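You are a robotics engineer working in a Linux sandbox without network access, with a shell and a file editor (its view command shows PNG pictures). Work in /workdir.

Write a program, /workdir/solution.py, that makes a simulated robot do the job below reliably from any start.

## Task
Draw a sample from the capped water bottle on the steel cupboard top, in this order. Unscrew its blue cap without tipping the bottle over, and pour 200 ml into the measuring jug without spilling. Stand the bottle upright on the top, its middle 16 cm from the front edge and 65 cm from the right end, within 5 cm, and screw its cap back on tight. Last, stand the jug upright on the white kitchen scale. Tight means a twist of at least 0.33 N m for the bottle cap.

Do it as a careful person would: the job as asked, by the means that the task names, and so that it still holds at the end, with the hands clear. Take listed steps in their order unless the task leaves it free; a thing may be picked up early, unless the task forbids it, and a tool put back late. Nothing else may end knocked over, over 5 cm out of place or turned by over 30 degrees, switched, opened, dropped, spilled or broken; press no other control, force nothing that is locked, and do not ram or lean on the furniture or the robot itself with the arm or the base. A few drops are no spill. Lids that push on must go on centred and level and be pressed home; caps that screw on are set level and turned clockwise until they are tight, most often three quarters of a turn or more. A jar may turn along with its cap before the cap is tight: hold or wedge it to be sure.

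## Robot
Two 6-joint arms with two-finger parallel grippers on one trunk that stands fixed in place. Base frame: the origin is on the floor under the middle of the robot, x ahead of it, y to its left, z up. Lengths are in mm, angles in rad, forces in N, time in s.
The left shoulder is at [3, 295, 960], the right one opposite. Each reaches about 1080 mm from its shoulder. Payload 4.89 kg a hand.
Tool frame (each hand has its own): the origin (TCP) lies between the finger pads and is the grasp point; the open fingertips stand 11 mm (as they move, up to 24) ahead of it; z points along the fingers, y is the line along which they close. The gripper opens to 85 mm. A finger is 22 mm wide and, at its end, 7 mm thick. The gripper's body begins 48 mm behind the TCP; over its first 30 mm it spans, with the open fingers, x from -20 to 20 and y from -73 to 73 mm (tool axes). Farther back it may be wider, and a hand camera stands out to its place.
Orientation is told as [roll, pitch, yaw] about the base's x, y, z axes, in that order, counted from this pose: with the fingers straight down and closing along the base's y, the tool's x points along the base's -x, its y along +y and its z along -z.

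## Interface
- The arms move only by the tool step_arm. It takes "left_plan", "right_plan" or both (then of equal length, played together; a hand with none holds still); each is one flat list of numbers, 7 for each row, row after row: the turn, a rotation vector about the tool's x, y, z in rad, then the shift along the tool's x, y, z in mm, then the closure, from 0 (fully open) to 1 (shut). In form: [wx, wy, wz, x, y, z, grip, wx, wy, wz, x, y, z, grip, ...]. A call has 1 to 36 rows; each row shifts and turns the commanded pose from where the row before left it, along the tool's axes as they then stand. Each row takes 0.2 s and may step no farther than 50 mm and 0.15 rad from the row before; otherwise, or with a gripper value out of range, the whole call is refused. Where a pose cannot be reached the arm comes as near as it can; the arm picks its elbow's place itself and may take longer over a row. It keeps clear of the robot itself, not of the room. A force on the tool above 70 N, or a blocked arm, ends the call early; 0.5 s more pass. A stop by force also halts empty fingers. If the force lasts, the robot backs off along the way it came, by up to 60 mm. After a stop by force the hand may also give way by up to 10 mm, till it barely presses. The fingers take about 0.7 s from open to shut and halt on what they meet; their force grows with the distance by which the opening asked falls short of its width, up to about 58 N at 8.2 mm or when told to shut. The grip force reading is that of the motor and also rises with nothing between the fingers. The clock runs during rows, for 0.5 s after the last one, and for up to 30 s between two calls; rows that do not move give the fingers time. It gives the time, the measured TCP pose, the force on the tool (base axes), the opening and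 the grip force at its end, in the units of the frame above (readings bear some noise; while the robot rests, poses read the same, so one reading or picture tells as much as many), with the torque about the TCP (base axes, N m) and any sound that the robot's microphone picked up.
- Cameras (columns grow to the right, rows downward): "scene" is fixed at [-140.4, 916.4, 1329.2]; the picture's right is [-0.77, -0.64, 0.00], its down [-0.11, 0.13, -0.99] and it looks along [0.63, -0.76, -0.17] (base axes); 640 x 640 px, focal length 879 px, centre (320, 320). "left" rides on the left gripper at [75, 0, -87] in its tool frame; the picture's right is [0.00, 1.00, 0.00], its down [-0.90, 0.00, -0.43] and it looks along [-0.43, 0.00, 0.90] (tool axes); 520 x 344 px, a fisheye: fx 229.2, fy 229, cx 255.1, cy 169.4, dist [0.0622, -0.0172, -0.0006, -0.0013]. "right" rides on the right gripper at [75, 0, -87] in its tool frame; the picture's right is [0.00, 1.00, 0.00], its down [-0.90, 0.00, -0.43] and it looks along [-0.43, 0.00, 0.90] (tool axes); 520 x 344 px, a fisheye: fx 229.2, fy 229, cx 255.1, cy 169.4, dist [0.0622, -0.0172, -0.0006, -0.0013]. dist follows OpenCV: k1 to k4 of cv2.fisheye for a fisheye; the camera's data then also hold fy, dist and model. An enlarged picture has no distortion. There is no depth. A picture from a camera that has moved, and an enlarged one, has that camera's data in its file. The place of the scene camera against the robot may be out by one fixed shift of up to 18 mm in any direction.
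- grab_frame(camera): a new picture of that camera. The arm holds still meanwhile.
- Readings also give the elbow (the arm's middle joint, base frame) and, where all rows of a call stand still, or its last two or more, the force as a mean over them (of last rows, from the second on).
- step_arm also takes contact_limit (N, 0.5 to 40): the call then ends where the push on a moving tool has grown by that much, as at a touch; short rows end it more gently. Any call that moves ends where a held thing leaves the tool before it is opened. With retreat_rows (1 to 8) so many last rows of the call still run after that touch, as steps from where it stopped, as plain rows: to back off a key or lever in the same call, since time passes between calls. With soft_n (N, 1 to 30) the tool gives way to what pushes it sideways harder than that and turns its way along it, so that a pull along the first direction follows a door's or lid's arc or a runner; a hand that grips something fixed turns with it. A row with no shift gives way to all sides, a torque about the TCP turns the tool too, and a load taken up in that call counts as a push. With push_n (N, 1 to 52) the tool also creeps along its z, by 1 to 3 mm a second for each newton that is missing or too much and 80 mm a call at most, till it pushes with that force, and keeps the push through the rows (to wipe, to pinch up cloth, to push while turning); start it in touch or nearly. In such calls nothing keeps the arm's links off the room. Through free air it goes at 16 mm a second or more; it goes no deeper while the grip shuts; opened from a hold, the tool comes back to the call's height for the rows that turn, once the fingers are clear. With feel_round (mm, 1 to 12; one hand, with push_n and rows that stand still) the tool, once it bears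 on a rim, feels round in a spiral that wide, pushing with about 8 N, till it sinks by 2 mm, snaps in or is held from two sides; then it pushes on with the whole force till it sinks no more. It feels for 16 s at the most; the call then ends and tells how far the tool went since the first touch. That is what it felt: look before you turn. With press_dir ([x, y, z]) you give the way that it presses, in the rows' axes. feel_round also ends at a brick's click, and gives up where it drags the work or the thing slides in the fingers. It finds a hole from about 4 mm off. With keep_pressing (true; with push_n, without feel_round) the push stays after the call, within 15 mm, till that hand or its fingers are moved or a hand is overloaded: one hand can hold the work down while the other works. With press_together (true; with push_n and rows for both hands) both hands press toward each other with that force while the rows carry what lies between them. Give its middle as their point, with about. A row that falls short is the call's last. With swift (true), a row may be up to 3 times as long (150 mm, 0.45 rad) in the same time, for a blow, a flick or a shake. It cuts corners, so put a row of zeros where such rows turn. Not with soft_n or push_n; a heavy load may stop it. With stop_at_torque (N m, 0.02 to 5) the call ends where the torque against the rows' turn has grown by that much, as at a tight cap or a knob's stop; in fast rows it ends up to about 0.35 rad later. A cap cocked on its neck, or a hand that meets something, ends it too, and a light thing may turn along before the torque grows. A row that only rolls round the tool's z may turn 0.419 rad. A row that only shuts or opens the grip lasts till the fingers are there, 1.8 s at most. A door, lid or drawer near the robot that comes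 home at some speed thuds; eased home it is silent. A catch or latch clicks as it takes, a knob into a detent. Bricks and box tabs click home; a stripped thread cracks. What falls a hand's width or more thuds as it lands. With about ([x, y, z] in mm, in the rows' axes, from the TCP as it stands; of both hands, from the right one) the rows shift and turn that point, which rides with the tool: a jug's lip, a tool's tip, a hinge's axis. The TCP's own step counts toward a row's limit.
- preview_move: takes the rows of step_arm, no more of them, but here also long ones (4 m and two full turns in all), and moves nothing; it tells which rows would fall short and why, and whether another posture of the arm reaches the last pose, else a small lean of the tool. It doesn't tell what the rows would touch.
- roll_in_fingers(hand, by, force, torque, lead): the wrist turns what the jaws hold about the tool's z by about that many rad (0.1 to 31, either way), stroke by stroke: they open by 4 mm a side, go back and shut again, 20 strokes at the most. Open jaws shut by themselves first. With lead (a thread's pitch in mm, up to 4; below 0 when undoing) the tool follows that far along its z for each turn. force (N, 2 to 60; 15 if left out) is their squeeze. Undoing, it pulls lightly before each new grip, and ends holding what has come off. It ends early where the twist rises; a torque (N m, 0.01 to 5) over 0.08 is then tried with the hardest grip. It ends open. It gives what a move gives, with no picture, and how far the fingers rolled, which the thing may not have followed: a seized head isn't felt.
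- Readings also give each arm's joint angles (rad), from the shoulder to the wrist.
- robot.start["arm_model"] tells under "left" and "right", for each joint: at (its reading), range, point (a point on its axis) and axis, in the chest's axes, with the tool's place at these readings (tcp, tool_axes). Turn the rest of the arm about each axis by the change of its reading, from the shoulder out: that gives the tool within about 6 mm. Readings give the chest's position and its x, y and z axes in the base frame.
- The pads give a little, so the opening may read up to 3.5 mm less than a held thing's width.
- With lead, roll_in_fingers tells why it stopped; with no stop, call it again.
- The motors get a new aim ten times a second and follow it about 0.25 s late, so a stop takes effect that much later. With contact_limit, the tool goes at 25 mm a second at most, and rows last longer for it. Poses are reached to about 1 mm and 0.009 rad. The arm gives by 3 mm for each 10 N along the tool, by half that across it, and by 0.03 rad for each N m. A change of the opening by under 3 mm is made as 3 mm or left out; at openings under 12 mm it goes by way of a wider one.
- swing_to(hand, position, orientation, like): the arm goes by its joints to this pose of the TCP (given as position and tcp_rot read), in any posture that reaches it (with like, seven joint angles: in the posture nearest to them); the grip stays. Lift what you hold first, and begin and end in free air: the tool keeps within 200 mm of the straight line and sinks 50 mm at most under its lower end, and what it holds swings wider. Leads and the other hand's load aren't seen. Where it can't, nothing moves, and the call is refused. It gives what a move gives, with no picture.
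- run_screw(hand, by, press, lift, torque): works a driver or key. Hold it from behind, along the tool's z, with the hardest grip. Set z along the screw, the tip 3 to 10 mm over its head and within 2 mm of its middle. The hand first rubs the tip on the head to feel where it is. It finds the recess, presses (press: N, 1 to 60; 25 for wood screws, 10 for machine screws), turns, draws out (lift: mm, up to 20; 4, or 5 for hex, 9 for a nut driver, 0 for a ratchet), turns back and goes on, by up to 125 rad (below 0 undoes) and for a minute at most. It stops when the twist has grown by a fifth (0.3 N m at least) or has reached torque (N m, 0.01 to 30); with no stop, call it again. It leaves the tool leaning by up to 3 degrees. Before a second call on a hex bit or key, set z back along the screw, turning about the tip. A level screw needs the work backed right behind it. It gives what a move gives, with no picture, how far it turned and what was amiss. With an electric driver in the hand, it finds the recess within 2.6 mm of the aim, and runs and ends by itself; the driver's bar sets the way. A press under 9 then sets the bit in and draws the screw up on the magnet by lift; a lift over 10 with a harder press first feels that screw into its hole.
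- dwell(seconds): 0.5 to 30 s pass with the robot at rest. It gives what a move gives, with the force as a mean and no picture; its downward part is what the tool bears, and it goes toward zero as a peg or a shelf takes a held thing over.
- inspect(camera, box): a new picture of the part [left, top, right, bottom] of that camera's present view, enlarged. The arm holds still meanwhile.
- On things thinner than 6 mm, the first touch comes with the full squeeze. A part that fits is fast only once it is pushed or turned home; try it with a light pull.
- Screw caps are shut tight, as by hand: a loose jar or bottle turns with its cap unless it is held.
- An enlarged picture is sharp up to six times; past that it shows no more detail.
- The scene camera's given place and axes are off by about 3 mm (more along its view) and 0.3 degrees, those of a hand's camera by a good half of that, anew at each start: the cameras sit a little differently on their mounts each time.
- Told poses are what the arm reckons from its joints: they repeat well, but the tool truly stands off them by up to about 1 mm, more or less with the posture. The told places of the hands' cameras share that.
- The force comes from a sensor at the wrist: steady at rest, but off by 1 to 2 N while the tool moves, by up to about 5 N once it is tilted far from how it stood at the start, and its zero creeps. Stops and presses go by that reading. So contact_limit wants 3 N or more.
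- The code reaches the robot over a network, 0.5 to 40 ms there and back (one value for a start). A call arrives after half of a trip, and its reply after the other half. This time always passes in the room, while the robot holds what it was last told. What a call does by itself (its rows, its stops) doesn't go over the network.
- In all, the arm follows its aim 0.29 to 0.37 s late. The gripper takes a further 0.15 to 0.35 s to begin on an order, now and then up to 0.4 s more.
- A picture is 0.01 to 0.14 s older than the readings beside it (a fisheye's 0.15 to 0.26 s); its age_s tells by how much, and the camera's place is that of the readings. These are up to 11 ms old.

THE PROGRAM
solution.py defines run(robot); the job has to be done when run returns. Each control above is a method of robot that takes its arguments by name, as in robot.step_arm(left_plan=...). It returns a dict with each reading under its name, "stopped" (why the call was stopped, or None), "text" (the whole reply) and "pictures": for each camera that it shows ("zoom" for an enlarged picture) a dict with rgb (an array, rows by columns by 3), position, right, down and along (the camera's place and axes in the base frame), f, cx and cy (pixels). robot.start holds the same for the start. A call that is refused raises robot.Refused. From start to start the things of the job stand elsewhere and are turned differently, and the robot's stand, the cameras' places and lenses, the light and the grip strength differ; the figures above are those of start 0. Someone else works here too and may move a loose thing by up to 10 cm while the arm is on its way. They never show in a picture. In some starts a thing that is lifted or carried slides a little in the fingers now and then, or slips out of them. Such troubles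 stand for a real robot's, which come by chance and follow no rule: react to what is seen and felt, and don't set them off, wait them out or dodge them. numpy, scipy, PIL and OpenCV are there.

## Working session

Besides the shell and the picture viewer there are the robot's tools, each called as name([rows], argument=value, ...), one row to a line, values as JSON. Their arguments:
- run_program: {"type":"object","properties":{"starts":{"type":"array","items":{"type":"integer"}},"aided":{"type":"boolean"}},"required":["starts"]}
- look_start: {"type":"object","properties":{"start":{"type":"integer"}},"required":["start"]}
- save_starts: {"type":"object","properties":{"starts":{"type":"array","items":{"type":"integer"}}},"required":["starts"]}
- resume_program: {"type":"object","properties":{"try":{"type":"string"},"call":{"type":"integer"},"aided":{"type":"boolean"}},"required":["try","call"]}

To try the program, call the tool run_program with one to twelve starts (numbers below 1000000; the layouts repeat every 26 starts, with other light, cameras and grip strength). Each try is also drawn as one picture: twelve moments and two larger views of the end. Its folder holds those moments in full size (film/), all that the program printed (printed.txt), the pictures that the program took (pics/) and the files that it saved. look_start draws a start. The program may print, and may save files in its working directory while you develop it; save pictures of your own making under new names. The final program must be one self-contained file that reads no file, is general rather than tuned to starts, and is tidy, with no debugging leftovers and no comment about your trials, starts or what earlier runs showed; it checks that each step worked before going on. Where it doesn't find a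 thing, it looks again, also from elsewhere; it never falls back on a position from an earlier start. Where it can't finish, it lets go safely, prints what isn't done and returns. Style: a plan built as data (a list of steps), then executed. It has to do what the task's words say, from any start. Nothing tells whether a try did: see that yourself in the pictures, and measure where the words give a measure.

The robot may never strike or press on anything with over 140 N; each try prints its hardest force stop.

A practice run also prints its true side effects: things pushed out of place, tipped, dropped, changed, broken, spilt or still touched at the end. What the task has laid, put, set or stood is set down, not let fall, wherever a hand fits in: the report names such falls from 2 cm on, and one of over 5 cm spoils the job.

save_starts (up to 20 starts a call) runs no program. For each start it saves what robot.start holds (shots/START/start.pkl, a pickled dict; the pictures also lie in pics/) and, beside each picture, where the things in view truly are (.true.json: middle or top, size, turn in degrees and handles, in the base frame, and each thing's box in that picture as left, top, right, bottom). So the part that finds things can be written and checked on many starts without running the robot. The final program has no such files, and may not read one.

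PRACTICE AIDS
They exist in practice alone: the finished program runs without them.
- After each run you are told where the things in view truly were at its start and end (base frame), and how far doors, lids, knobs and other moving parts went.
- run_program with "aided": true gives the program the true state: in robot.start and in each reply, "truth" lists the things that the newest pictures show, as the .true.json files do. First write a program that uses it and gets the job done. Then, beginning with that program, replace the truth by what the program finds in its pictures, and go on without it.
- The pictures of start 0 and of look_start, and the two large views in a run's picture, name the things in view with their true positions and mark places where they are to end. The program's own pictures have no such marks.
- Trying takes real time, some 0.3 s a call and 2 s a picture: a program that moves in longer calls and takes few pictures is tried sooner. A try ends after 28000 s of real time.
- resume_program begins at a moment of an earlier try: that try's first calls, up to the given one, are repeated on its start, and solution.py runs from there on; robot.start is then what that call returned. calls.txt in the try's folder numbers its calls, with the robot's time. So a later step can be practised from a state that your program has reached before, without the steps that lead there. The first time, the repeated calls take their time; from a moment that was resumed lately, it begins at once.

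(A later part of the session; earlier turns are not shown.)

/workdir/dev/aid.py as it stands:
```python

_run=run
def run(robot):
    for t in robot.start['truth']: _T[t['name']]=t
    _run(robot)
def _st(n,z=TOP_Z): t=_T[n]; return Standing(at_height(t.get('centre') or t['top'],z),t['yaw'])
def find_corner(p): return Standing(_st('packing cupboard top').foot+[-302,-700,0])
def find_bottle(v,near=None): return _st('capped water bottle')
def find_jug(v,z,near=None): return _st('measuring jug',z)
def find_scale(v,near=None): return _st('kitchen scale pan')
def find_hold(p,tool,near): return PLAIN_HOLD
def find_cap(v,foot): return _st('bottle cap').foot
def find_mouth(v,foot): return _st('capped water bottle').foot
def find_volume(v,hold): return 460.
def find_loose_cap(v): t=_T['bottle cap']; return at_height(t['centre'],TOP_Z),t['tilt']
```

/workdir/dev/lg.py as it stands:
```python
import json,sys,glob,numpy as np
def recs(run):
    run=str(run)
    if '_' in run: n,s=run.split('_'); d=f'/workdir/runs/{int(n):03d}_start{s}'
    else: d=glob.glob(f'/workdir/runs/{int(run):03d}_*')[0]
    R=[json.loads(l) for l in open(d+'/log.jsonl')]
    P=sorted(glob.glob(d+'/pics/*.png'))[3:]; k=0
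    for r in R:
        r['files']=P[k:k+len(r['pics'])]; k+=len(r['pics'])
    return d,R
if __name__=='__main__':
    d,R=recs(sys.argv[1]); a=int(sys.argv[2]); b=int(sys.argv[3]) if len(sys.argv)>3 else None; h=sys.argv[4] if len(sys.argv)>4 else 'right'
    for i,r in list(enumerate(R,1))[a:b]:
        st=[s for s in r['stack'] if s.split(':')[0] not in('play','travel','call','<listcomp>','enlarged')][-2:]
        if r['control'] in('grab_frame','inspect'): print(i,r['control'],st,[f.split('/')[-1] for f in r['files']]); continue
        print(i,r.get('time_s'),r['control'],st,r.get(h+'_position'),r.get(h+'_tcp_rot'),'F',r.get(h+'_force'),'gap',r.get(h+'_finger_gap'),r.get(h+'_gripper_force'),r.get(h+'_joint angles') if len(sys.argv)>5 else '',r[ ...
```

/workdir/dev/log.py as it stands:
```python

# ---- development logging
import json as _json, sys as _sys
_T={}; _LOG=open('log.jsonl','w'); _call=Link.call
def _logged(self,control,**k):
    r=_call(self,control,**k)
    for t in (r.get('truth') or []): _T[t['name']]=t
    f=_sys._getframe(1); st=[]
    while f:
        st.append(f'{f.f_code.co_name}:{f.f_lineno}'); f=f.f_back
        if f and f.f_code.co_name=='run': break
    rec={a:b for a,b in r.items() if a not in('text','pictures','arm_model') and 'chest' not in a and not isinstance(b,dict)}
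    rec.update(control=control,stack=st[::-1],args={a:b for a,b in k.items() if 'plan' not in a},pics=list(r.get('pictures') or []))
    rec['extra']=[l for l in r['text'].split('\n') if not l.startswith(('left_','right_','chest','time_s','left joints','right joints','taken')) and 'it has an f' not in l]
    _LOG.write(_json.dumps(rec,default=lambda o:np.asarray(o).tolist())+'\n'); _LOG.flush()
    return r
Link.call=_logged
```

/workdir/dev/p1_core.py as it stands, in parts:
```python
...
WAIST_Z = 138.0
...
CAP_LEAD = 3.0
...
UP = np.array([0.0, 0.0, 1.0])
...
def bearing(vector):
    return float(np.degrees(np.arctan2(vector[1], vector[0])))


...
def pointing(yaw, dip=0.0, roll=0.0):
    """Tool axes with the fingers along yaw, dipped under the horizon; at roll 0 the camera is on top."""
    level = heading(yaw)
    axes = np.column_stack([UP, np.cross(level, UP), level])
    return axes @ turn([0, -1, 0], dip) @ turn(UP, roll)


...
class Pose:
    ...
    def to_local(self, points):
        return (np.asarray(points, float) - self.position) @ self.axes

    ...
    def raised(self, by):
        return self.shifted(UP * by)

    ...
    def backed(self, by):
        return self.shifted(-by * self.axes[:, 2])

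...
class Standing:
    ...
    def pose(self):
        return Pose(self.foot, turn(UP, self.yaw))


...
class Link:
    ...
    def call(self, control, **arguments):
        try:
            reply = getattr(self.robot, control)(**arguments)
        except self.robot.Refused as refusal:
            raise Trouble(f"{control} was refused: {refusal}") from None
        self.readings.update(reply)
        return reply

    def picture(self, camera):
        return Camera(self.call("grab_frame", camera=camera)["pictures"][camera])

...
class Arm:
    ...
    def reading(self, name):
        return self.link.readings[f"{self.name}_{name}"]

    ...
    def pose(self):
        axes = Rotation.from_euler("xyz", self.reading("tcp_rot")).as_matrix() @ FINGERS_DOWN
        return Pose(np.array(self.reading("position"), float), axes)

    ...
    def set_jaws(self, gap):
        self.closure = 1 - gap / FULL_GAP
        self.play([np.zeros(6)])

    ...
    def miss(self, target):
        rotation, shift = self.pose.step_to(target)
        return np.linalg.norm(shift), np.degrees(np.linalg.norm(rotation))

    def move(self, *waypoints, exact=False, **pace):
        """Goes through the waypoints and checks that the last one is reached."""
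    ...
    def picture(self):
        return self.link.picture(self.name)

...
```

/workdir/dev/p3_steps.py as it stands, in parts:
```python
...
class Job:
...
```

```bash
cd /workdir/dev; cat > grips.py <<'E'
import sys
from lg import recs
for run in sys.argv[1:]:
    d,R=recs(run); last=None; print('==',run)
    for i,r in enumerate(R,1):
        if r.get('left_finger_gap') is None: continue
        v=(r['left_finger_gap'],r['left_gripper_force'],r['right_finger_gap'],r['right_gripper_force'])
        if last is None or abs(v[1]-last[1])>2.5 or abs(v[3]-last[3])>8:
            print(i,r['time_s'],[s.split(':')[0] for s in r['stack']][:3],r['control'],v,r['left_torque'],r['right_torque'],r['right_force'],r['extra']); last=v
E
python3 grips.py 13_11 11_3 13_9 13_22| cut -c1-260
```

```text
== 13_11
1 2.7 ['survey', 'move', 'travel'] step_arm (85.2, 0.1, 85.2, 0.1) [0.0, 0.01, 0.0] [-0.1, 0.07, -0.01] [0.3, 0.6, 0.2] []
22 30.5 ['take_bottle', 'set_jaws', 'play'] step_arm (48.8, 58.7, 85.2, 0.1) [-0.33, -0.5, -0.11] [-0.05, 0.08, -0.02] [0.6, 0.4, 0.5] []
32 92.2 ['unscrew_cap'] roll_in_fingers (46.5, 29.6, 31.5, 64.8) [-0.23, -0.35, -0.02] [-0.01, 0.13, -0.01] [0.8, 0.1, -0.5] ['heard: crack', 'fingers rolled: -8.901', 'strokes: 4', 'stopped: it has come off its thread and is still held']
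41 108.5 ['unscrew_cap', 'put_cap_down', 'set_jaws'] step_arm (46.5, 29.4, 56.0, 0.1) [-0.21, -0.26, -0.04] [-0.01, 0.04, 0.02] [0.3, 0.0, 0.0] []
107 238.5 ['stand_bottle', 'set_bottle_down', 'set_jaws'] step_arm (70.8, 0.1, 56.0, 0.0) [-0.23, -0.36, -0.03] [-0.1, 0.12, -0.01] [0.8, 0.7, -0.3] []
109 241.4 ['stand_bottle', 'set_bottle_down', 'set_jaws'] step_arm (46.5, 29.1, 56.0, 0.0) [-0.19, -0.36, -0.02] [-0.11, 0.1, 0.0] [0.6, 0.8, -0.2] []
128 275.4 ['screw_cap_on', 'pick_up_cap', 'set_jaws'] step_arm (46.5, 29.0, 31.2, 64.8) [-0.18, -0.33, -0.03] [-0.05, 0.08, 0.01] [0.5, 0.5, 0.4] []
136 286.6 ['screw_cap_on', 'set_jaws', 'play'] step_arm (46.5, 29.4, 44.0, 0.0) [-0.22, -0.32, -0.12] [-0.03, 0.14, -0.01] [0.9, 0.2, -0.2] []
140 326.8 ['screw_cap_on'] roll_in_fingers (45.2, 24.6, 46.8, 0.1) [-0.18, -0.28, -0.05] [0.0, 0.11, -0.02] [0.6, 0.0, -0.1] ['fingers rolled: 6.161', 'strokes: 5', 'stopped: the twist at the wrist rose to the torque asked for']
143 331.3 ['screw_cap_on', 'set_jaws', 'play'] step_arm (45.5, 24.5, 31.2, 64.7) [-0.15, -0.23, -0.13] [0.19, 0.06, 0.05] [0.9, 2.0, -0.1] []
145 334.0 ['screw_cap_on', 'set_jaws', 'play'] step_arm (45.5, 25.1, 56.0, 0.2) [-0.22, -0.36, -0.08] [-0.02, 0.1, -0.01] [0.6, 0.1, -0.3] []
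150 340.4 ['let_go_of_bottle', 'set_jaws', 'play'] step_arm (85.2, 0.0, 56.0, 0.0) [-0.2, -0.32, -0.05] [-0.05, 0.13, -0.03] [0.8, 0.4, -0.3] []
168 369.0 ['take_jug', 'set_jaws', 'play'] step_arm (6.5, 64.0, 56.0, 0.1) [0.08, -0.07, -0.02] [-0.05, 0.13, -0.01] [1.4, 0.7, -1.2] []
180 386.3 ['stand_jug_on_scale', 'set_jaws', 'play'] step_arm (40.0, 0.2, 56.0, 0.0) [-0.09, -0.05, -0.02] [0.09, 0.16, 0.08] [1.3, -0.5, -0.9] []
== 11_3
1 2.7 ['survey', 'move', 'travel'] step_arm (85.2, 0.0, 85.2, 0.0) [0.02, -0.01, -0.01] [-0.02, 0.07, 0.0] [0.4, 0.2, 0.0] []
21 29.5 ['take_bottle', 'set_jaws', 'play'] step_arm (48.4, 58.1, 85.2, 0.1) [0.05, 0.1, 0.3] [-0.01, 0.04, 0.0] [0.4, 0.2, 0.0] []
23 30.8 ['unscrew_cap', 'set_jaws', 'play'] step_arm (48.8, 42.9, 56.4, 0.0) [0.04, 0.08, 0.29] [-0.08, 0.1, 0.0] [0.8, 0.6, 0.2] []
31 92.1 ['unscrew_cap'] roll_in_fingers (48.0, 36.3, 30.8, 65.9) [0.01, 0.18, 0.22] [0.03, 0.11, -0.05] [0.9, -0.2, 0.4] ['fingers rolled: -8.901', 'strokes: 4', 'stopped: it has come off its thread and is still held']
105 226.3 ['stand_bottle', 'set_bottle_down', 'set_jaws'] step_arm (70.0, 0.1, 30.4, 66.1) [0.08, 0.17, 0.24] [0.02, -0.03, -0.01] [-0.1, -0.1, 0.7] []
108 230.4 ['stand_bottle', 'set_bottle_down', 'set_jaws'] step_arm (46.8, 34.9, 30.4, 65.3) [0.08, 0.17, 0.28] [0.01, 0.03, -0.01] [0.2, 0.0, 0.6] []
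119 294.7 ['screw_cap_on'] roll_in_fingers (45.6, 26.2, 45.6, 0.1) [0.24, 0.27, 0.26] [0.2, -0.02, -0.03] [0.1, -1.2, 0.5] ['fingers rolled: 7.976', 'strokes: 5', 'stopped: the twist at the wrist rose to the torque asked for']
120 296.2 ['screw_cap_on', 'set_jaws', 'play'] step_arm (45.6, 25.7, 31.2, 65.6) [0.21, 0.22, 0.27] [0.11, -0.05, -0.03] [-0.2, -0.8, 0.9] []
122 299.3 ['screw_cap_on', 'set_jaws', 'play'] step_arm (45.6, 26.1, 56.4, 0.1) [0.1, 0.15, 0.27] [0.1, 0.04, -0.01] [0.4, -0.7, 0.3] []
127 306.0 ['let_go_of_bottle', 'set_jaws', 'play'] step_arm (85.2, 0.0, 56.4, 0.1) [0.14, 0.21, 0.16] [0.14, 0.08, 0.02] [0.7, -0.7, -0.2] []
145 334.4 ['take_jug', 'set_jaws', 'play'] step_arm (6.5, 65.4, 56.4, 0.0) [0.13, 0.23, 0.14] [-0.12, -0.06, -0.09] [-0.9, 0.7, 0.9] []
155 350.1 ['stand_jug_on_scale', 'set_jaws', 'play'] step_arm (40.0, 0.0, 56.4, 0.1) [0.15, 0.23, 0.02] [-0.08, -0.02, -0.05] [-0.1, 0.6, 0.6] []
== 13_9
1 2.7 ['survey', 'move', 'travel'] step_arm (85.1, 0.0, 85.1, 0.1) [-0.03, 0.02, 0.0] [-0.04, 0.03, 0.01] [0.2, 0.2, 0.4] []
20 27.5 ['take_bottle', 'set_jaws', 'play'] step_arm (48.4, 57.1, 85.1, 0.1) [0.08, 0.69, 0.47] [-0.04, -0.02, 0.0] [-0.3, 0.4, 0.2] []
30 89.2 ['unscrew_cap'] roll_in_fingers (46.4, 28.5, 30.8, 62.2) [0.04, 0.6, 0.5] [-0.06, 0.03, 0.01] [0.2, 0.4, 0.0] ['fingers rolled: -8.901', 'strokes: 4', 'stopped: it has come off its thread and is still held']
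39 105.7 ['unscrew_cap', 'put_cap_down', 'set_jaws'] step_arm (46.4, 28.9, 56.8, 0.1) [0.02, 0.64, 0.43] [0.02, 0.01, 0.02] [0.1, -0.1, 1.7] []
105 230.8 ['stand_bottle', 'set_bottle_down', 'set_jaws'] step_arm (70.0, 0.0, 56.8, 0.0) [0.16, 0.62, 0.52] [-0.11, -0.06, 0.0] [-0.5, 0.7, 0.3] []
108 234.5 ['stand_bottle', 'set_bottle_down', 'set_jaws'] step_arm (46.4, 26.8, 56.8, 0.1) [0.24, 0.72, 0.37] [-0.1, -0.07, -0.01] [-0.5, 0.7, 0.1] []
126 267.7 ['screw_cap_on', 'pick_up_cap', 'set_jaws'] step_arm (46.4, 26.9, 30.8, 61.6) [0.25, 0.66, 0.44] [0.07, -0.03, 0.02] [-0.3, -0.5, 1.1] []
134 279.2 ['screw_cap_on', 'set_jaws', 'play'] step_arm (46.4, 26.4, 43.6, 0.0) [0.23, 0.67, 0.42] [-0.01, -0.03, 0.02] [-0.2, 0.0, 0.8] []
138 319.7 ['screw_cap_on'] roll_in_fingers (46.9, 29.7, 45.5, 0.0) [0.12, 0.54, 0.44] [-0.04, 0.03, 0.01] [0.2, 0.2, 1.0] ['fingers rolled: 6.144', 'strokes: 5', 'stopped: the twist at the wrist rose to the torque asked for']
141 322.8 ['screw_cap_on', 'set_jaws', 'play'] step_arm (46.9, 29.7, 31.2, 61.4) [0.21, 0.59, 0.4] [-0.05, -0.01, 0.02] [-0.2, 0.7, 0.7] []
143 325.2 ['screw_cap_on', 'set_jaws', 'play'] step_arm (46.9, 30.2, 56.1, 0.1) [0.18, 0.66, 0.47] [0.08, -0.06, 0.01] [-0.4, -0.7, 0.9] []
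148 331.6 ['let_go_of_bottle', 'set_jaws', 'play'] step_arm (85.1, 0.0, 56.1, 0.0) [0.13, 0.58, 0.44] [-0.01, 0.01, 0.0] [0.0, 0.0, 0.0] []
166 358.8 ['take_jug', 'set_jaws', 'play'] step_arm (6.4, 61.6, 56.1, 0.0) [0.27, 0.39, 0.23] [0.05, -0.11, -0.05] [-0.9, -0.5, -0.1] []
178 372.8 ['stand_jug_on_scale', 'set_jaws', 'play'] step_arm (40.0, 0.1, 56.1, 0.1) [0.37, 0.23, 0.17] [0.0, 0.0, -0.07] [-0.3, -0.6, 0.7] []
== 13_22
1 2.1 ['survey', 'move', 'travel'] step_arm (85.1, 0.0, 85.1, 0.0) [0.03, 0.01, 0.0] [-0.11, -0.03, 0.0] [-0.4, 0.8, -0.3] []
20 28.6 ['take_bottle', 'set_jaws', 'play'] step_arm (47.1, 31.2, 85.1, 0.1) [0.03, 0.27, -0.52] [-0.09, 0.07, 0.0] [0.5, 0.7, -0.3] []
30 89.8 ['unscrew_cap'] roll_in_fingers (47.1, 31.9, 30.8, 53.2) [0.08, 0.22, -0.43] [-0.02, 0.03, -0.02] [0.3, 0.1, 0.1] ['fingers rolled: -8.901', 'strokes: 4', 'stopped: it has come off its thread and is still held']
39 105.9 ['unscrew_cap', 'put_cap_down', 'set_jaws'] step_arm (47.1, 32.3, 55.7, 0.0) [0.05, 0.19, -0.44] [-0.1, 0.0, 0.0] [0.0, 0.8, 1.1] []
109 239.8 ['stand_bottle', 'set_bottle_down', 'set_jaws'] step_arm (70.8, 0.2, 55.7, 0.2) [-0.01, 0.19, -0.49] [-0.06, -0.12, -0.01] [-0.7, 0.5, -0.4] []
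111 242.2 ['stand_bottle', 'set_bottle_down', 'set_jaws'] step_arm (54.5, 54.1, 55.7, 0.0) [-0.01, 0.17, -0.46] [-0.09, -0.08, -0.01] [-0.6, 0.7, -0.2] []
137 282.2 ['screw_cap_on', 'pick_up_cap', 'set_jaws'] step_arm (54.5, 53.3, 30.8, 54.4) [-0.01, 0.11, -0.51] [-0.14, -0.1, 0.01] [-0.7, 1.0, 0.1] []
145 293.3 ['screw_cap_on', 'set_jaws', 'play'] step_arm (54.5, 53.5, 43.7, 0.0) [0.03, 0.19, -0.48] [-0.18, -0.1, 0.0] [-0.7, 1.3, 0.1] []
149 335.6 ['screw_cap_on'] roll_in_fingers (47.1, 30.8, 48.1, 0.0) [-0.04, 0.16, -0.38] [-0.16, -0.04, 0.0] [-0.3, 1.1, 0.1] ['heard: thud', 'fingers rolled: 5.777', 'strokes: 5', 'stopped: the twist at the wrist rose to the torque asked for']
152 340.0 ['screw_cap_on', 'set_jaws', 'play'] step_arm (54.1, 53.9, 23.9, 54.2) [-0.12, 0.02, -0.5] [0.08, 0.18, -0.01] [-1.9, 1.4, 0.4] []
154 343.4 ['screw_cap_on', 'set_jaws', 'play'] step_arm (47.1, 31.1, 56.4, 0.0) [-0.01, 0.17, -0.46] [-0.14, -0.09, 0.0] [-0.6, 0.9, 0.7] []
159 349.8 ['let_go_of_bottle', 'set_jaws', 'play'] step_arm (85.1, 0.0, 56.4, 0.1) [-0.01, 0.2, -0.5] [-0.13, -0.18, -0.01] [-1.2, 0.9, 0.8] []
177 378.1 ['take_jug', 'set_jaws', 'play'] step_arm (6.4, 54.1, 56.4, 0.0) [-0.41, 0.16, -0.1] [-0.27, 0.12, -0.07] [0.3, 1.6, 1.2] []
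189 393.8 ['stand_jug_on_scale', 'set_jaws', 'play'] step_arm (40.0, 0.0, 56.4, 0.0) [-0.16, 0.16, -0.13] [-0.11, 0.12, 0.01] [0.8, 0.9, 0.3] []
```

```bash
cd /workdir/dev; cat > exp.py <<'E'

def resumed(robot):
    st=dict(robot.start); pics={}
    r=robot.dwell(seconds=0.5); st.update(r)
    for c in ('left','right'):
        g=robot.grab_frame(camera=c); pics.update(g['pictures'])
        for t in g.get('truth') or []: _T[t['name']]=t
    st['pictures']=pics; robot.start=st
    job=Job(robot)
    return job
E
cat > x1.py <<'E'
def run(robot):
    j=resumed(robot); L=j.left
    p0=L.pose; b=_st('capped water bottle')
    g=Pose(b.foot+UP*WAIST_Z,pointing(bearing(p0.axes[:,2])))
    for h in list(range(-14,15,2))+[0,1,-1,0,1,-1]:
        L.move(g.raised(h),speed=20,exact=True); f0=np.array(L.reading('force'))
        out=[]
        for gap in (52,46,43):
            L.set_jaws(gap); out.append((L.gap,L.reading('gripper_force'),round(L.reading('force')[2]-f0[2],1)))
            if L.reading('gripper_force')>40: break
        print(h,L.pose.position[2]-900,out,_T['capped water bottle']['centre'],_T['capped water bottle']['yaw'])
        L.set_jaws(70)
E
cat p1_core.py p3_steps.py log.py aid.py exp.py x1.py > ../solution.py; sed -n 18,36p ../runs/013_start11/calls.txt | cut -c1-150
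```

```text
18 25.0 s step_arm
19 25.8 s step_arm
20 26.7 s step_arm
21 28.2 s dwell
22 30.5 s step_arm
23 30.5 s grab_frame
24 31.8 s step_arm
25 34.6 s step_arm
26 38.8 s step_arm
27 38.9 s inspect
28 46.5 s step_arm
29 46.6 s inspect
30 50.8 s step_arm
31 52.7 s step_arm
32 92.2 s roll_in_fingers
33 92.2 s inspect
34 93.8 s step_arm
35 93.9 s grab_frame
36 98.3 s step_arm
```

resume_program(try="013_start11", call=21, aided=true)

```text
start 11: the program crashed; ended at 50 s after 18 calls; force stops 0; side effects: sealed is still touched; picture: runs/014_start11/film.png
truly, at the start (base frame, mm): capped water bottle middle [714.0, -64.0, 1017.0], turned -123.0 degrees; measuring jug middle [970.0, 18.0, 972.0], turned -86.0 degrees; packing cupboard top top [842.0, -100.0, 900.0], turned -90.0 degrees; kitchen scale pan top [665.0, 194.0, 918.0], turned 180.0 degrees; bottle cap middle [714.0, -64.0, 1130.0], turned -123.0 degrees
truly, at the end (base frame, mm): capped water bottle middle [716.0, -65.0, 1017.0], turned -124.0 degrees; measuring jug middle [970.0, 18.0, 972.0], turned -86.0 degrees; packing cupboard top top [842.0, -100.0, 900.0], turned -90.0 degrees; kitchen scale pan top [665.0, 194.0, 918.0], turned 180.0 degrees; bottle cap middle [716.0, -65.0, 1130.0], turned -124.0 degrees; kitchen scale middle [665.0, 212.0, 909.0], turned 180.0 degrees; funnel middle [1008.0, -200.0, 962.0], turned 180.0 degrees; ink pad middle [978.0, 200.0, 908.0], turned -90.0 degrees; kitchen scale tare button middle [610.0, 298.0, 919.0], slid to -0.0 (shut 0.0, open 2.0)
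truly, parts that move: kitchen scale tare button slides from 0 (shut) to 2 (open) mm: -0 at the start, -0 to -0 on the way, -0 at the end
-14 123.89999999999998 [(54.5, 15.2, np.float64(0.8)), (52.0, 43.2, np.float64(-0.2))] [715.0, -65.0, 1017.0] -123.0
-12 126.0 [(51.2, 50.0, np.float64(0.2))] [715.0, -66.0, 1017.0] -123.0
-10 128.20000000000005 [(52.8, 18.0, np.float64(0.7)), (50.8, 41.5, np.float64(0.1))] [716.0, -65.0, 1017.0] -123.0
Traceback (most recent call last):
  File "solution.py", line 908, in run
    L.set_jaws(gap); out.append((L.gap,L.reading('gripper_force'),round(L.reading('force')[2]-f0[2],1)))
    ~~~~~~~~~~^^^^^
  File "solution.py", line 353, in set_jaws
    self.play([np.zeros(6)])
    ~~~~~~~~~^^^^^^^^^^^^^^^
  File "solution.py", line 348, in play
    raise Slipped(f"what the {self.name} hand held has slipped out")
<run_path>.Slipped: what the left hand held has slipped out
```

```bash
cd /workdir/dev; cat > x1.py <<'E'
def sj(L,gap):
    try: L.set_jaws(gap); return ''
    except Slipped: return 'LEFT'
def run(robot):
    j=resumed(robot); L=j.left
    p0=L.pose
    for dz in (0,-8):
      for h in list(range(-8,13,2))+[0,1,-1]:
        b=_st('capped water bottle'); g=Pose(b.foot+UP*WAIST_Z,pointing(bearing(p0.axes[:,2]))).backed(-dz)
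        L.move(g.raised(h),speed=20,exact=True); f0=np.array(L.reading('force'))
        out=[]
        for gap in (52,46,43):
            s=sj(L,gap); out.append((L.gap,L.reading('gripper_force'),float(round(L.reading('force')[2]-f0[2],1)),s))
            if L.reading('gripper_force')>45: L.picture(); break
        print(dz,h,round(L.pose.position[2]-900,1),out,L.pose.to_local(_T['capped water bottle']['centre']).round(1),_T['capped water bottle']['yaw'])
        sj(L,70)
E
cat p1_core.py p3_steps.py log.py aid.py exp.py x1.py > ../solution.py
```

```text
(no output)
```

resume_program(try="013_start11", call=21, aided=true)

```text
start 11: the program ran to its end; ended at 229 s after 168 calls; force stops 0; side effects: none; picture: runs/015_start11/film.png
truly, at the start (base frame, mm): capped water bottle middle [714.0, -64.0, 1017.0], turned -123.0 degrees; measuring jug middle [970.0, 18.0, 972.0], turned -86.0 degrees; packing cupboard top top [842.0, -100.0, 900.0], turned -90.0 degrees; kitchen scale pan top [665.0, 194.0, 918.0], turned 180.0 degrees; bottle cap middle [714.0, -64.0, 1130.0], turned -123.0 degrees
truly, at the end (base frame, mm): capped water bottle middle [721.0, -69.0, 1017.0], turned -138.0 degrees; measuring jug middle [970.0, 18.0, 972.0], turned -86.0 degrees; packing cupboard top top [842.0, -100.0, 900.0], turned -90.0 degrees; kitchen scale pan top [665.0, 194.0, 918.0], turned 180.0 degrees; bottle cap middle [721.0, -69.0, 1130.0], turned -138.0 degrees; kitchen scale middle [665.0, 212.0, 909.0], turned 180.0 degrees; funnel middle [1008.0, -200.0, 962.0], turned 180.0 degrees; ink pad middle [978.0, 200.0, 908.0], turned -90.0 degrees; kitchen scale tare button middle [610.0, 298.0, 919.0], slid to -0.0 (shut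 0.0, open 2.0)
truly, parts that move: kitchen scale tare button slides from 0 (shut) to 2 (open) mm: -0 at the start, -0 to -0 on the way, -0 at the end
 8.7, 0.1, ''), (50.0, 35.9, -0.1, ''), (48.8, 57.6, 1.0, '')] [-23.5   0.4   1.4] -125.0
0 4 141.9 [(52.0, 16.9, 1.1, ''), (50.0, 37.8, 0.5, ''), (49.2, 58.2, 0.6, '')] [-24.9   0.2   0.4] -125.0
0 6 144.3 [(53.5, 23.5, 0.1, 'LEFT'), (50.5, 39.2, 0.0, ''), (49.5, 58.5, 0.2, '')] [-27.3   0.2   0.8] -126.0
0 8 146.9 [(54.0, 12.5, 0.2, ''), (50.8, 41.1, 3.4, ''), (50.0, 59.5, 3.1, '')] [-29.9   0.5   1.8] -126.0
0 10 148.2 [(52.5, 33.7, 0.2, ''), (51.2, 41.2, 0.3, ''), (50.5, 59.5, 0.4, '')] [-31.2   0.2   1.5] -126.0
0 12 150.3 [(54.0, 14.9, 0.2, ''), (51.5, 40.8, 0.1, ''), (50.8, 59.6, -0.2, '')] [-33.3   0.3   0.6] -127.0
0 0 138.6 [(53.2, 7.7, 0.4, ''), (49.5, 29.8, 2.7, ''), (48.5, 54.3, 2.7, '')] [-21.6   0.5   1.3] -127.0
0 1 138.9 [(54.8, 13.5, -0.3, 'LEFT'), (49.5, 32.2, -0.1, ''), (48.5, 56.0, -0.3, '')] [-21.9  -0.    0.7] -128.0
0 -1 137.0 [(55.2, 10.8, -0.1, 'LEFT'), (49.2, 31.3, 0.1, ''), (48.5, 42.0, 0.2, '')] [-20.    0.7   1. ] -128.0
-8 -8 130.0 [(53.5, 10.3, 1.0, ''), (50.5, 39.5, -0.2, ''), (49.5, 58.6, -0.1, '')] [-13.   -0.4   9.6] -129.0
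-8 -6 132.1 [(54.8, 5.7, 0.6, 'LEFT'), (49.5, 36.5, 0.2, ''), (48.8, 57.9, 0.2, '')] [-15.1  -0.2   9.1] -130.0
-8 -4 134.3 [(53.2, 7.5, 1.0, ''), (49.5, 29.4, 0.8, ''), (48.5, 54.3, 0.3, '')] [-17.3   0.7   9.5] -130.0
-8 -2 136.0 [(55.2, 0.9, 0.3, 'LEFT'), (49.2, 30.6, 0.7, ''), (48.5, 41.6, 0.7, '')] [-19.    0.4   9.7] -131.0
-8 0 137.9 [(52.8, 5.8, 0.5, ''), (49.2, 28.1, 0.8, ''), (48.5, 41.0, 0.2, '')] [-20.9  -0.1   9.3] -133.0
-8 2 139.3 [(54.8, 0.1, -0.3, 'LEFT'), (48.8, 27.0, 0.2, ''), (47.5, 40.1, 0.1, '')] [-22.3  -0.4   9.1] -138.0
-8 4 141.5 [(52.8, 5.0, 0.0, ''), (48.8, 27.2, 0.4, ''), (48.0, 39.6, 0.5, '')] [-24.5   0.2   8.3] -138.0
-8 6 144.3 [(54.8, 8.1, 0.0, 'LEFT'), (49.2, 27.5, 0.1, ''), (48.0, 56.3, 0.0, '')] [-27.3  -0.7   9.3] -138.0
-8 8 146.2 [(49.2, 40.6, 0.3, ''), (49.5, 31.3, 2.6, ''), (48.5, 56.9, 2.8, '')] [-29.2  -0.3   8.1] -138.0
-8 10 148.3 [(51.5, 16.8, 0.6, ''), (49.5, 32.9, 0.8, ''), (48.8, 59.9, 1.3, '')] [-31.3   0.2  10.3] -138.0
-8 12 150.5 [(53.5, 8.5, 0.2, ''), (50.0, 31.9, -0.3, ''), (49.2, 59.3, -0.1, '')] [-33.5   0.1  10.2] -138.0
-8 0 138.0 [(54.5, 0.0, -0.2, 'LEFT'), (48.8, 21.3, -0.1, ''), (47.5, 36.5, 0.0, '')] [-21.    0.2   8.7] -138.0
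-8 1 139.1 [(52.5, 4.1, 0.2, ''), (48.8, 23.2, 0.2, ''), (47.5, 41.8, 0.2, '')] [-22.1  -0.1   8.3] -138.0
-8 -1 137.4 [(52.5, 3.6, 0.1, ''), (48.5, 30.0, 0.9, ''), (47.2, 40.2, 0.0, '')] [-20.4  -0.3   8.3] -138.0
```

```bash
cd /workdir/dev; cat > x2.py <<'E'
def run(robot):
    j=resumed(robot); L=j.left; Rr=j.right
    print(L.gap,L.reading('gripper_force'))
    reply = j.link.call("roll_in_fingers", hand="right", by=-15, force=30, lead=-CAP_LEAD, torque=1.5)
    print(reply['text'])
E
cat p1_core.py p3_steps.py log.py aid.py exp.py x2.py > ../solution.py
```

```text
(no output)
```

resume_program(try="013_start11", call=31, aided=true)

```text
start 11: the program ran to its end; ended at 94 s after 4 calls; force stops 0; side effects: sealed broken; sealed is still touched; sealed/cap is still touched; picture: runs/016_start11/film.png
truly, at the start (base frame, mm): capped water bottle middle [714.0, -64.0, 1017.0], turned -123.0 degrees; measuring jug middle [970.0, 18.0, 972.0], turned -86.0 degrees; packing cupboard top top [842.0, -100.0, 900.0], turned -90.0 degrees; kitchen scale pan top [665.0, 194.0, 918.0], turned 180.0 degrees; bottle cap middle [714.0, -64.0, 1130.0], turned -123.0 degrees
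truly, at the end (base frame, mm): capped water bottle middle [715.0, -65.0, 1017.0], turned -123.0 degrees; measuring jug middle [970.0, 18.0, 972.0], turned -86.0 degrees; packing cupboard top top [842.0, -100.0, 900.0], turned -90.0 degrees; kitchen scale pan top [665.0, 194.0, 918.0], turned 180.0 degrees; bottle cap middle [715.0, -65.0, 1140.0], turned 24.0 degrees; kitchen scale middle [665.0, 212.0, 909.0], turned 180.0 degrees; funnel middle [1008.0, -200.0, 962.0], turned 180.0 degrees; ink pad middle [978.0, 200.0, 908.0], turned -90.0 degrees; kitchen scale tare button middle [610.0, 298.0, 919.0], slid to -0.0 (shut 0.0, open 2.0)
truly, parts that move: kitchen scale tare button slides from 0 (shut) to 2 (open) mm: -0 at the start, -0 to -0 on the way, -0 at the end
48.8 58.7
time_s: 94.1
left_position: [713.7, -64.5, 1038.8]
left_tcp_rot: [-1.489, 1.564, 1.127]
left_force: [0.0, 1.4, -2.3]
left_torque: [-0.24, -0.3, -0.11]
left_finger_gap: 46.5
left_gripper_force: 30.6
left_joint angles: [0.449, 0.527, 0.0, 1.545, 0.501, -1.494, -0.007]
left_elbow: [249.9, 321.0, 1327.2]
right_position: [714.6, -65.0, 1155.5]
right_tcp_rot: [0.002, -0.006, 2.946]
right_force: [0.5, 0.2, -0.8]
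right_torque: [-0.04, 0.07, -0.02]
right_finger_gap: 31.2
right_gripper_force: 65.1
right_joint angles: [0.316, 0.641, 0.0, 0.679, 1.314, 1.569, -2.63]
right_elbow: [298.9, -334.0, 1301.0]
chest position: [-0.0, -0.2, 959.9]
chest axes: [[1.0, 0.0, 0.0], [0.0, 1.0, 0.0], [0.0, 0.0, 1.0]]
heard: crack
fingers rolled: -8.901
strokes: 4
stopped: it has come off its thread and is still held
```

```bash
cd /workdir/dev; cat > x2.py <<'E'
def run(robot):
    j=resumed(robot); L=j.left; Rr=j.right
    L.set_jaws(47)
    print(L.gap,L.reading('gripper_force'))
    reply = j.link.call("roll_in_fingers", hand="right", by=-15, force=30, lead=-CAP_LEAD, torque=1.5)
    print(L.gap,L.reading('gripper_force'),reply['text'].split('chest axes')[1])
E
cat p1_core.py p3_steps.py log.py aid.py exp.py x2.py > ../solution.py
```

```text
(no output)
```

resume_program(try="013_start11", call=31, aided=true)

```text
start 11: the program ran to its end; ended at 96 s after 5 calls; force stops 0; side effects: sealed is still touched; sealed/cap is still touched; picture: runs/017_start11/film.png
truly, at the start (base frame, mm): capped water bottle middle [714.0, -64.0, 1017.0], turned -123.0 degrees; measuring jug middle [970.0, 18.0, 972.0], turned -86.0 degrees; packing cupboard top top [842.0, -100.0, 900.0], turned -90.0 degrees; kitchen scale pan top [665.0, 194.0, 918.0], turned 180.0 degrees; bottle cap middle [714.0, -64.0, 1130.0], turned -123.0 degrees
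truly, at the end (base frame, mm): capped water bottle middle [715.0, -65.0, 1017.0], turned -123.0 degrees; measuring jug middle [970.0, 18.0, 972.0], turned -86.0 degrees; packing cupboard top top [842.0, -100.0, 900.0], turned -90.0 degrees; kitchen scale pan top [665.0, 194.0, 918.0], turned 180.0 degrees; bottle cap middle [715.0, -65.0, 1140.0], turned 26.0 degrees; kitchen scale middle [665.0, 212.0, 909.0], turned 180.0 degrees; funnel middle [1008.0, -200.0, 962.0], turned 180.0 degrees; ink pad middle [978.0, 200.0, 908.0], turned -90.0 degrees; kitchen scale tare button middle [610.0, 298.0, 919.0], slid to -0.0 (shut 0.0, open 2.0)
truly, parts that move: kitchen scale tare button slides from 0 (shut) to 2 (open) mm: -0 at the start, -0 to -0 on the way, -0 at the end
50.0 28.4
50.0 28.3 : [[1.0, 0.0, 0.0], [0.0, 1.0, 0.0], [0.0, 0.0, 1.0]]
fingers rolled: -8.901
strokes: 4
stopped: it has come off its thread and is still held
```

```bash
cd /workdir/dev; head -8 ../runs/015_start11/printed.txt; python3 grips.py 13_10 11_0 13_18 13_12| cut -c1-150 | grep -v jug; cat > x1.py <<'E'
def sj(L,gap):
    try: L.set_jaws(gap); return ''
    except Slipped: return 'LEFT'
def run(robot):
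    j=resumed(robot); L=j.left
    g=L.pose
    for h,dz in ((0,0),(0,0),(0,0),(2,0),(-2,0),(0,4),(0,-4),(0,0),(4,0),(-4,0),(0,0)):
        if h or dz or 1: L.move(g.raised(h).backed(-dz),speed=20) if (h,dz)!=(0,0) or L.miss(g)[0]>1 else 0
        out=[]
        for gap in (46,43):
            s=sj(L,gap); out.append((L.gap,L.reading('gripper_force'),s))
            if L.reading('gripper_force')>45: L.picture(); break
        print(h,dz,round(L.pose.position[2]-900,1),out,L.pose.to_local(_T['capped water bottle']['centre']).round(1),_T['capped water bottle']['yaw'])
        sj(L,70)
E
cat p1_core.py p3_steps.py log.py aid.py exp.py x1.py > ../solution.py
```

```text
0 -8 129.3 [(56.0, 15.0, 0.5, 'LEFT'), (50.8, 40.4, 0.5, ''), (50.0, 59.1, 0.5, '')] [-12.3   0.1   1.3] -123.0
0 -6 132.4 [(49.5, 45.0, 0.5, ''), (50.0, 43.7, 0.7, ''), (49.2, 58.6, -0.3, '')] [-15.4   0.    0.8] -123.0
0 -4 134.4 [(61.5, 0.0, -0.3, 'LEFT'), (49.5, 37.2, -0.4, ''), (48.8, 57.9, -0.4, '')] [-17.4   0.    0.5] -124.0
0 -2 136.4 [(53.2, 7.4, 0.0, ''), (49.2, 32.4, 0.2, ''), (48.5, 57.2, -0.3, '')] [-19.4  -0.2   0.3] -124.0
0 0 137.8 [(53.2, 8.0, 0.4, ''), (49.5, 29.4, 0.1, ''), (48.5, 55.5, 0.3, '')] [-20.8   0.2   0.6] -124.0
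0 2 140.5 [(53.2, 8.7, 0.1, ''), (50.0, 35.9, -0.1, ''), (48.8, 57.6, 1.0, '')] [-23.5   0.4   1.4] -125.0
0 4 141.9 [(52.0, 16.9, 1.1, ''), (50.0, 37.8, 0.5, ''), (49.2, 58.2, 0.6, '')] [-24.9   0.2   0.4] -125.0
0 6 144.3 [(53.5, 23.5, 0.1, 'LEFT'), (50.5, 39.2, 0.0, ''), (49.5, 58.5, 0.2, '')] [-27.3   0.2   0.8] -126.0
== 13_10
1 2.9 ['survey', 'move', 'travel'] step_arm (85.3, 0.1, 85.3, 0.1) [0.06, -0.03, 0.01] [0.06, -0.01, -0.01] [-0.1, -0.4, 0.0] []
21 29.1 ['take_bottle', 'set_jaws', 'play'] step_arm (48.9, 31.0, 85.3, 0.1) [-0.28, -0.47, 0.08] [0.06, 0.07, 0.0] [0.4, -0.3, -0.3] []
31 92.0 ['unscrew_cap'] roll_in_fingers (48.1, 27.0, 30.8, 55.5) [-0.32, -0.49, 0.18] [0.08, -0.05, -0.02] [-0.3, -0.4, 0.1] ['fingers rolled: -8.901'
40 108.3 ['unscrew_cap', 'put_cap_down', 'set_jaws'] step_arm (47.5, 27.1, 56.7, 0.0) [-0.36, -0.55, 0.19] [0.04, -0.06, 0.0] [-0.5, -0.2, 0.1] []
86 204.9 ['pour', 'move', 'travel'] step_arm (48.9, 31.0, 56.7, 0.0) [-0.36, -0.48, 0.22] [-0.16, 0.03, -0.1] [-0.1, 0.7, 0.6] []
87 206.4 ['pour', 'load'] dwell (49.1, 34.3, 56.7, 0.1) [-0.37, -0.51, 0.26] [-0.08, 0.0, -0.07] [-0.1, 0.3, 0.1] []
89 208.3 ['pour', 'move', 'travel'] step_arm (48.1, 27.4, 56.7, 0.1) [-0.38, -0.57, 0.25] [-0.16, 0.02, -0.11] [0.0, 0.9, 0.3] []
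105 233.8 ['stand_bottle', 'set_bottle_down', 'set_jaws'] step_arm (70.5, 0.0, 56.7, 0.0) [-0.27, -0.42, 0.07] [0.09, 0.04, -0.01] [0.2, -0.4, 0.4] []
108 237.0 ['stand_bottle', 'set_bottle_down', 'set_jaws'] step_arm (54.3, 55.8, 56.7, 0.1) [-0.35, -0.47, 0.02] [0.03, 0.02, 0.0] [0.0, 0.0, 0.3] []
124 267.2 ['screw_cap_on', 'pick_up_cap', 'move'] step_arm (53.2, 52.1, 56.7, 0.1) [-0.26, -0.28, 0.06] [0.09, -0.04, 0.01] [-0.3, -0.5, 0.9] []
126 270.3 ['screw_cap_on', 'pick_up_cap', 'set_jaws'] step_arm (53.2, 50.6, 30.8, 56.2) [-0.35, -0.4, 0.12] [0.05, 0.05, 0.0] [0.3, -0.3, 0.8] []
129 276.9 ['screw_cap_on', 'move', 'travel'] step_arm (52.9, 47.7, 30.8, 56.0) [-0.36, -0.41, 0.11] [0.12, 0.01, 0.0] [0.0, -0.7, 0.7] []
130 278.2 ['screw_cap_on', 'move', 'travel'] step_arm (51.6, 42.4, 30.8, 56.0) [-0.32, -0.36, 0.14] [-0.01, 0.0, 0.0] [0.0, 0.2, 1.0] []
133 280.3 ['screw_cap_on', 'feel', 'travel'] step_arm (50.5, 48.8, 30.8, 55.9) [-0.33, -0.46, 0.13] [0.01, -0.01, 0.01] [0.2, -0.5, -3.1] ["stopped in
134 281.6 ['screw_cap_on', 'set_jaws', 'play'] step_arm (50.8, 48.2, 43.5, 0.0) [-0.34, -0.47, 0.11] [0.02, -0.04, 0.01] [-0.3, 0.0, 0.4] []
138 325.0 ['screw_cap_on'] roll_in_fingers (48.1, 29.7, 45.6, 0.2) [-0.33, -0.44, 0.07] [0.08, -0.03, 0.0] [-0.2, -0.4, 1.0] ['fingers rolled: 6.562',
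141 329.7 ['screw_cap_on', 'set_jaws', 'play'] step_arm (47.5, 28.2, 31.6, 55.7) [-0.33, -0.42, 0.06] [-0.01, 0.04, -0.01] [0.2, -0.5, 1.5] []
143 332.4 ['screw_cap_on', 'set_jaws', 'play'] step_arm (47.5, 28.3, 55.9, 0.1) [-0.34, -0.5, 0.12] [-0.01, -0.03, 0.0] [-0.3, 0.2, 0.8] []
148 338.9 ['let_go_of_bottle', 'set_jaws', 'play'] step_arm (85.3, 0.1, 55.9, 0.0) [-0.31, -0.43, 0.05] [0.01, 0.09, -0.01] [0.5, 0.2, 0.4] []
== 11_0
1 2.7 ['survey', 'move', 'travel'] step_arm (85.2, 0.0, 85.2, 0.1) [0.05, 0.01, -0.01] [-0.04, 0.01, -0.01] [0.1, 0.2, -0.5] []
20 28.7 ['take_bottle', 'set_jaws', 'play'] step_arm (51.5, 48.2, 85.2, 0.0) [0.21, 0.47, -0.18] [0.03, -0.02, 0.0] [-0.1, -0.2, -0.3] []
22 30.0 ['bring_bottle_into_reach', 'move', 'travel'] step_arm (48.4, 31.3, 85.2, 0.0) [0.29, 0.43, -0.2] [0.01, -0.05, 0.01] [-0.3, -0.1, -0.3] []
29 37.1 ['bring_bottle_into_reach', 'set_bottle_down', 'set_jaws'] step_arm (70.1, 0.0, 85.2, 0.1) [0.33, 0.53, -0.18] [0.0, -0.03, 0.01] [-0.2, 0.0, 
31 40.1 ['bring_bottle_into_reach', 'set_bottle_down', 'set_jaws'] step_arm (48.4, 32.4, 85.2, 0.2) [0.39, 0.47, -0.25] [-0.02, -0.05, 0.0] [-0.4, 0.2
41 102.5 ['unscrew_cap'] roll_in_fingers (47.7, 32.5, 31.3, 55.4) [0.33, 0.44, -0.15] [-0.02, 0.01, 0.01] [0.1, 0.2, -0.3] ['fingers rolled: -8.901', 
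55 124.2 ['pour', 'load'] dwell (48.0, 35.4, 30.7, 54.5) [0.18, 0.56, -0.31] [-0.09, 0.03, -0.05] [-0.5, 0.5, 0.7] []
57 126.6 ['pour', 'move', 'travel'] step_arm (47.7, 30.8, 30.7, 54.9) [0.08, 0.55, -0.13] [-0.1, 0.02, -0.06] [-0.5, 0.5, 0.6] []
65 139.2 ['pour', 'move', 'travel'] step_arm (48.4, 38.1, 30.7, 54.4) [-0.11, 0.52, -0.28] [-0.06, 0.03, -0.04] [-0.3, 0.3, 0.6] []
73 155.4 ['pour', 'load'] dwell (48.4, 35.1, 30.7, 53.6) [-0.07, 0.61, -0.11] [-0.1, 0.06, -0.04] [-0.2, 0.5, 0.7] []
84 181.6 ['pour', 'load'] dwell (48.0, 32.5, 30.7, 54.2) [-0.06, 0.51, -0.26] [-0.08, 0.03, -0.05] [-0.3, 0.4, 0.6] []
119 239.9 ['stand_bottle', 'set_bottle_down', 'set_jaws'] step_arm (70.1, 0.1, 30.7, 53.8) [0.27, 0.41, -0.21] [-0.08, -0.01, 0.01] [-0.1, 0.5, -0.4] 
121 242.9 ['stand_bottle', 'set_bottle_down', 'set_jaws'] step_arm (48.0, 28.0, 30.4, 53.8) [0.28, 0.37, -0.24] [-0.09, -0.01, 0.01] [-0.1, 0.6, -0.5]
132 303.1 ['screw_cap_on'] roll_in_fingers (49.6, 36.7, 45.6, 0.0) [0.29, 0.46, -0.3] [-0.04, -0.05, 0.0] [-0.3, 0.2, -0.6] ['fingers rolled: 6.144', 
133 304.9 ['screw_cap_on', 'set_jaws', 'play'] step_arm (49.3, 34.4, 30.7, 57.3) [0.3, 0.46, -0.3] [-0.07, -0.01, 0.03] [0.0, 0.3, -0.3] []
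134 306.8 ['screw_cap_on', 'travel', 'play'] step_arm (48.0, 27.2, 30.7, 57.5) [0.29, 0.42, -0.42] [-0.06, -0.08, 0.22] [-0.8, 0.2, -0.6] ['stopped in
135 308.2 ['screw_cap_on', 'set_jaws', 'play'] step_arm (48.0, 27.2, 56.4, 0.1) [0.27, 0.37, -0.25] [-0.1, -0.06, 0.01] [-0.4, 0.7, -0.5] []
140 314.5 ['let_go_of_bottle', 'set_jaws', 'play'] step_arm (85.2, 0.0, 56.4, 0.0) [0.3, 0.46, -0.23] [-0.11, -0.07, 0.01] [-0.6, 0.8, 0.0] []
== 13_18
1 2.5 ['survey', 'move', 'travel'] step_arm (85.3, 0.0, 85.3, 0.2) [0.0, -0.01, 0.0] [-0.01, 0.03, -0.01] [0.2, 0.0, 0.0] []
20 28.7 ['take_bottle', 'set_jaws', 'play'] step_arm (47.9, 32.8, 85.3, 0.1) [0.05, -0.37, 0.2] [0.03, -0.01, 0.0] [-0.1, -0.2, -0.2] []
22 30.7 ['bring_bottle_into_reach', 'move', 'travel'] step_arm (48.2, 46.0, 85.3, 0.1) [0.08, -0.42, 0.17] [-0.01, 0.05, 0.0] [0.3, 0.1, 0.0] []
29 36.8 ['bring_bottle_into_reach', 'set_bottle_down', 'set_jaws'] step_arm (70.9, 0.0, 85.3, 0.1) [0.16, -0.26, 0.19] [-0.04, 0.03, -0.01] [0.2, 0.3,
33 41.8 ['bring_bottle_into_reach', 'set_bottle_down', 'set_jaws'] step_arm (47.9, 33.8, 85.3, 0.0) [0.12, -0.21, 0.15] [0.03, 0.06, 0.01] [0.4, -0.2,
43 103.3 ['unscrew_cap'] roll_in_fingers (47.5, 32.4, 31.3, 58.0) [0.17, -0.28, 0.17] [0.01, 0.05, 0.0] [0.4, 0.0, -0.2] ['fingers rolled: -8.901', 's
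52 119.7 ['unscrew_cap', 'put_cap_down', 'set_jaws'] step_arm (47.5, 33.2, 56.2, 0.0) [0.17, -0.25, 0.23] [0.07, -0.02, 0.02] [-0.1, -0.5, 0.2] []
== 13_12
1 2.6 ['survey', 'move', 'travel'] step_arm (85.1, 0.1, 85.1, 0.1) [0.01, -0.04, 0.0] [0.03, -0.01, 0.01] [-0.2, -0.2, 0.3] []
23 29.6 ['take_bottle', 'set_jaws', 'play'] step_arm (48.7, 43.1, 85.1, 0.1) [0.01, 0.25, 0.05] [0.07, -0.02, 0.02] [-0.2, -0.4, 0.1] []
32 37.0 ['bring_bottle_into_reach', 'set_bottle_down', 'set_jaws'] step_arm (70.3, 0.1, 85.1, 0.2) [0.15, 0.36, 0.0] [0.07, -0.02, 0.01] [-0.1, -0.3, 
34 39.7 ['bring_bottle_into_reach', 'set_bottle_down', 'set_jaws'] step_arm (48.7, 42.2, 85.1, 0.1) [0.05, 0.28, 0.05] [0.06, -0.01, 0.0] [-0.1, -0.2,
37 43.7 ['unscrew_cap', 'move', 'travel'] step_arm (49.3, 36.0, 56.3, 0.0) [0.13, 0.39, -0.03] [0.05, -0.07, 0.03] [-0.4, -0.3, 0.6] []
44 99.5 ['unscrew_cap'] roll_in_fingers (47.6, 33.6, 30.8, 57.5) [0.03, 0.32, 0.01] [0.05, -0.01, -0.03] [0.0, -0.4, 0.1] ['fingers rolled: -8.901', '
53 115.3 ['unscrew_cap', 'put_cap_down', 'set_jaws'] step_arm (47.6, 33.0, 56.3, 0.0) [0.01, 0.27, -0.02] [0.05, 0.0, 0.02] [0.1, -0.2, 0.7] []
119 241.7 ['stand_bottle', 'set_bottle_down', 'set_jaws'] step_arm (70.0, 0.0, 56.3, 0.0) [0.1, 0.29, -0.04] [0.04, 0.04, -0.02] [0.4, -0.3, 0.3] []
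122 245.4 ['stand_bottle', 'set_bottle_down', 'set_jaws'] step_arm (47.6, 32.5, 56.3, 0.1) [0.07, 0.32, 0.02] [0.09, 0.0, -0.01] [0.1, -0.6, 0.4] []
140 277.5 ['screw_cap_on', 'pick_up_cap', 'set_jaws'] step_arm (47.6, 32.1, 30.8, 57.5) [0.06, 0.35, -0.02] [0.06, 0.01, 0.01] [0.1, -0.3, 0.7] []
148 288.8 ['screw_cap_on', 'set_jaws', 'play'] step_arm (47.6, 31.6, 44.5, 0.0) [0.11, 0.27, 0.02] [0.08, -0.02, 0.01] [0.0, -0.5, 0.4] []
155 331.2 ['screw_cap_on', 'set_jaws', 'play'] step_arm (47.6, 32.5, 30.8, 57.7) [0.1, 0.39, 0.0] [0.06, -0.02, 0.0] [-0.2, -1.0, 1.0] []
157 333.6 ['screw_cap_on', 'set_jaws', 'play'] step_arm (47.6, 32.4, 56.8, 0.0) [0.14, 0.28, 0.0] [0.06, 0.01, -0.01] [0.0, -0.4, 0.3] []
162 340.0 ['let_go_of_bottle', 'set_jaws', 'play'] step_arm (85.1, 0.0, 56.8, 0.1) [0.15, 0.34, 0.0] [0.09, -0.03, -0.02] [-0.1, -0.6, 0.1] []
```

resume_program(try="013_start22", call=110, aided=true)

```text
start 22: the program ran to its end; ended at 300 s after 45 calls; force stops 0; side effects: none; picture: runs/018_start22/film.png
truly, at the start (base frame, mm): capped water bottle middle [743.0, -148.0, 1017.0], turned 6.0 degrees; measuring jug middle [925.0, -45.0, 972.0], turned -133.0 degrees; packing cupboard top top [892.0, -150.0, 900.0], turned -90.0 degrees; kitchen scale pan top [715.0, 144.0, 918.0], turned 180.0 degrees; bottle cap middle [743.0, -148.0, 1130.0], turned 6.0 degrees
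truly, at the end (base frame, mm): capped water bottle middle [753.0, -201.0, 1017.0], turned 7.0 degrees; measuring jug middle [925.0, -45.0, 972.0], turned -133.0 degrees; packing cupboard top top [892.0, -150.0, 900.0], turned -90.0 degrees; kitchen scale pan top [715.0, 144.0, 918.0], turned 180.0 degrees; bottle cap middle [825.0, -306.0, 907.0], turned -4.0 degrees; funnel middle [1058.0, -250.0, 962.0], turned 180.0 degrees; kitchen scale middle [715.0, 162.0, 909.0], turned 180.0 degrees; delivery crate middle [898.0, -610.0, 990.0], turned -90.0 degrees
truly, parts that move: kitchen scale tare button slides from 0 (shut) to 2 (open) mm: -0 at the start, -0 to -0 on the way, -0 at the end
0 0 137.9 [(54.5, 44.2, ''), (54.5, 43.8, '')] [-20.9   0.7   1.2] 6.0
0 0 137.9 [(54.5, 53.1, '')] [-20.9   0.4   1.3] 6.0
0 0 138.1 [(48.3, 19.1, ''), (46.7, 33.6, '')] [-21.1  -0.2   2.4] 6.0
2 0 139.9 [(48.3, 17.6, ''), (47.1, 29.3, '')] [-22.9   0.3   2.9] 6.0
-2 0 135.9 [(48.1, 18.1, ''), (51.5, 53.4, '')] [-18.9   0.4   2.5] 7.0
0 4 137.6 [(53.6, 53.0, '')] [-20.6  -0.   -2.3] 7.0
0 -4 137.4 [(53.6, 53.5, '')] [-20.4   0.1   6.6] 7.0
0 0 138.4 [(48.3, 15.3, ''), (46.7, 33.1, '')] [-21.4  -0.2   2. ] 7.0
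4 0 141.7 [(48.3, 20.2, ''), (47.1, 31.2, '')] [-24.7   0.3   3.7] 6.0
-4 0 134.0 [(48.1, 17.8, ''), (46.7, 29.6, '')] [-17.   -0.3   3.1] 6.0
0 0 138.3 [(48.3, 13.9, ''), (46.7, 27.8, '')] [-21.3   0.5   3. ] 7.0
```

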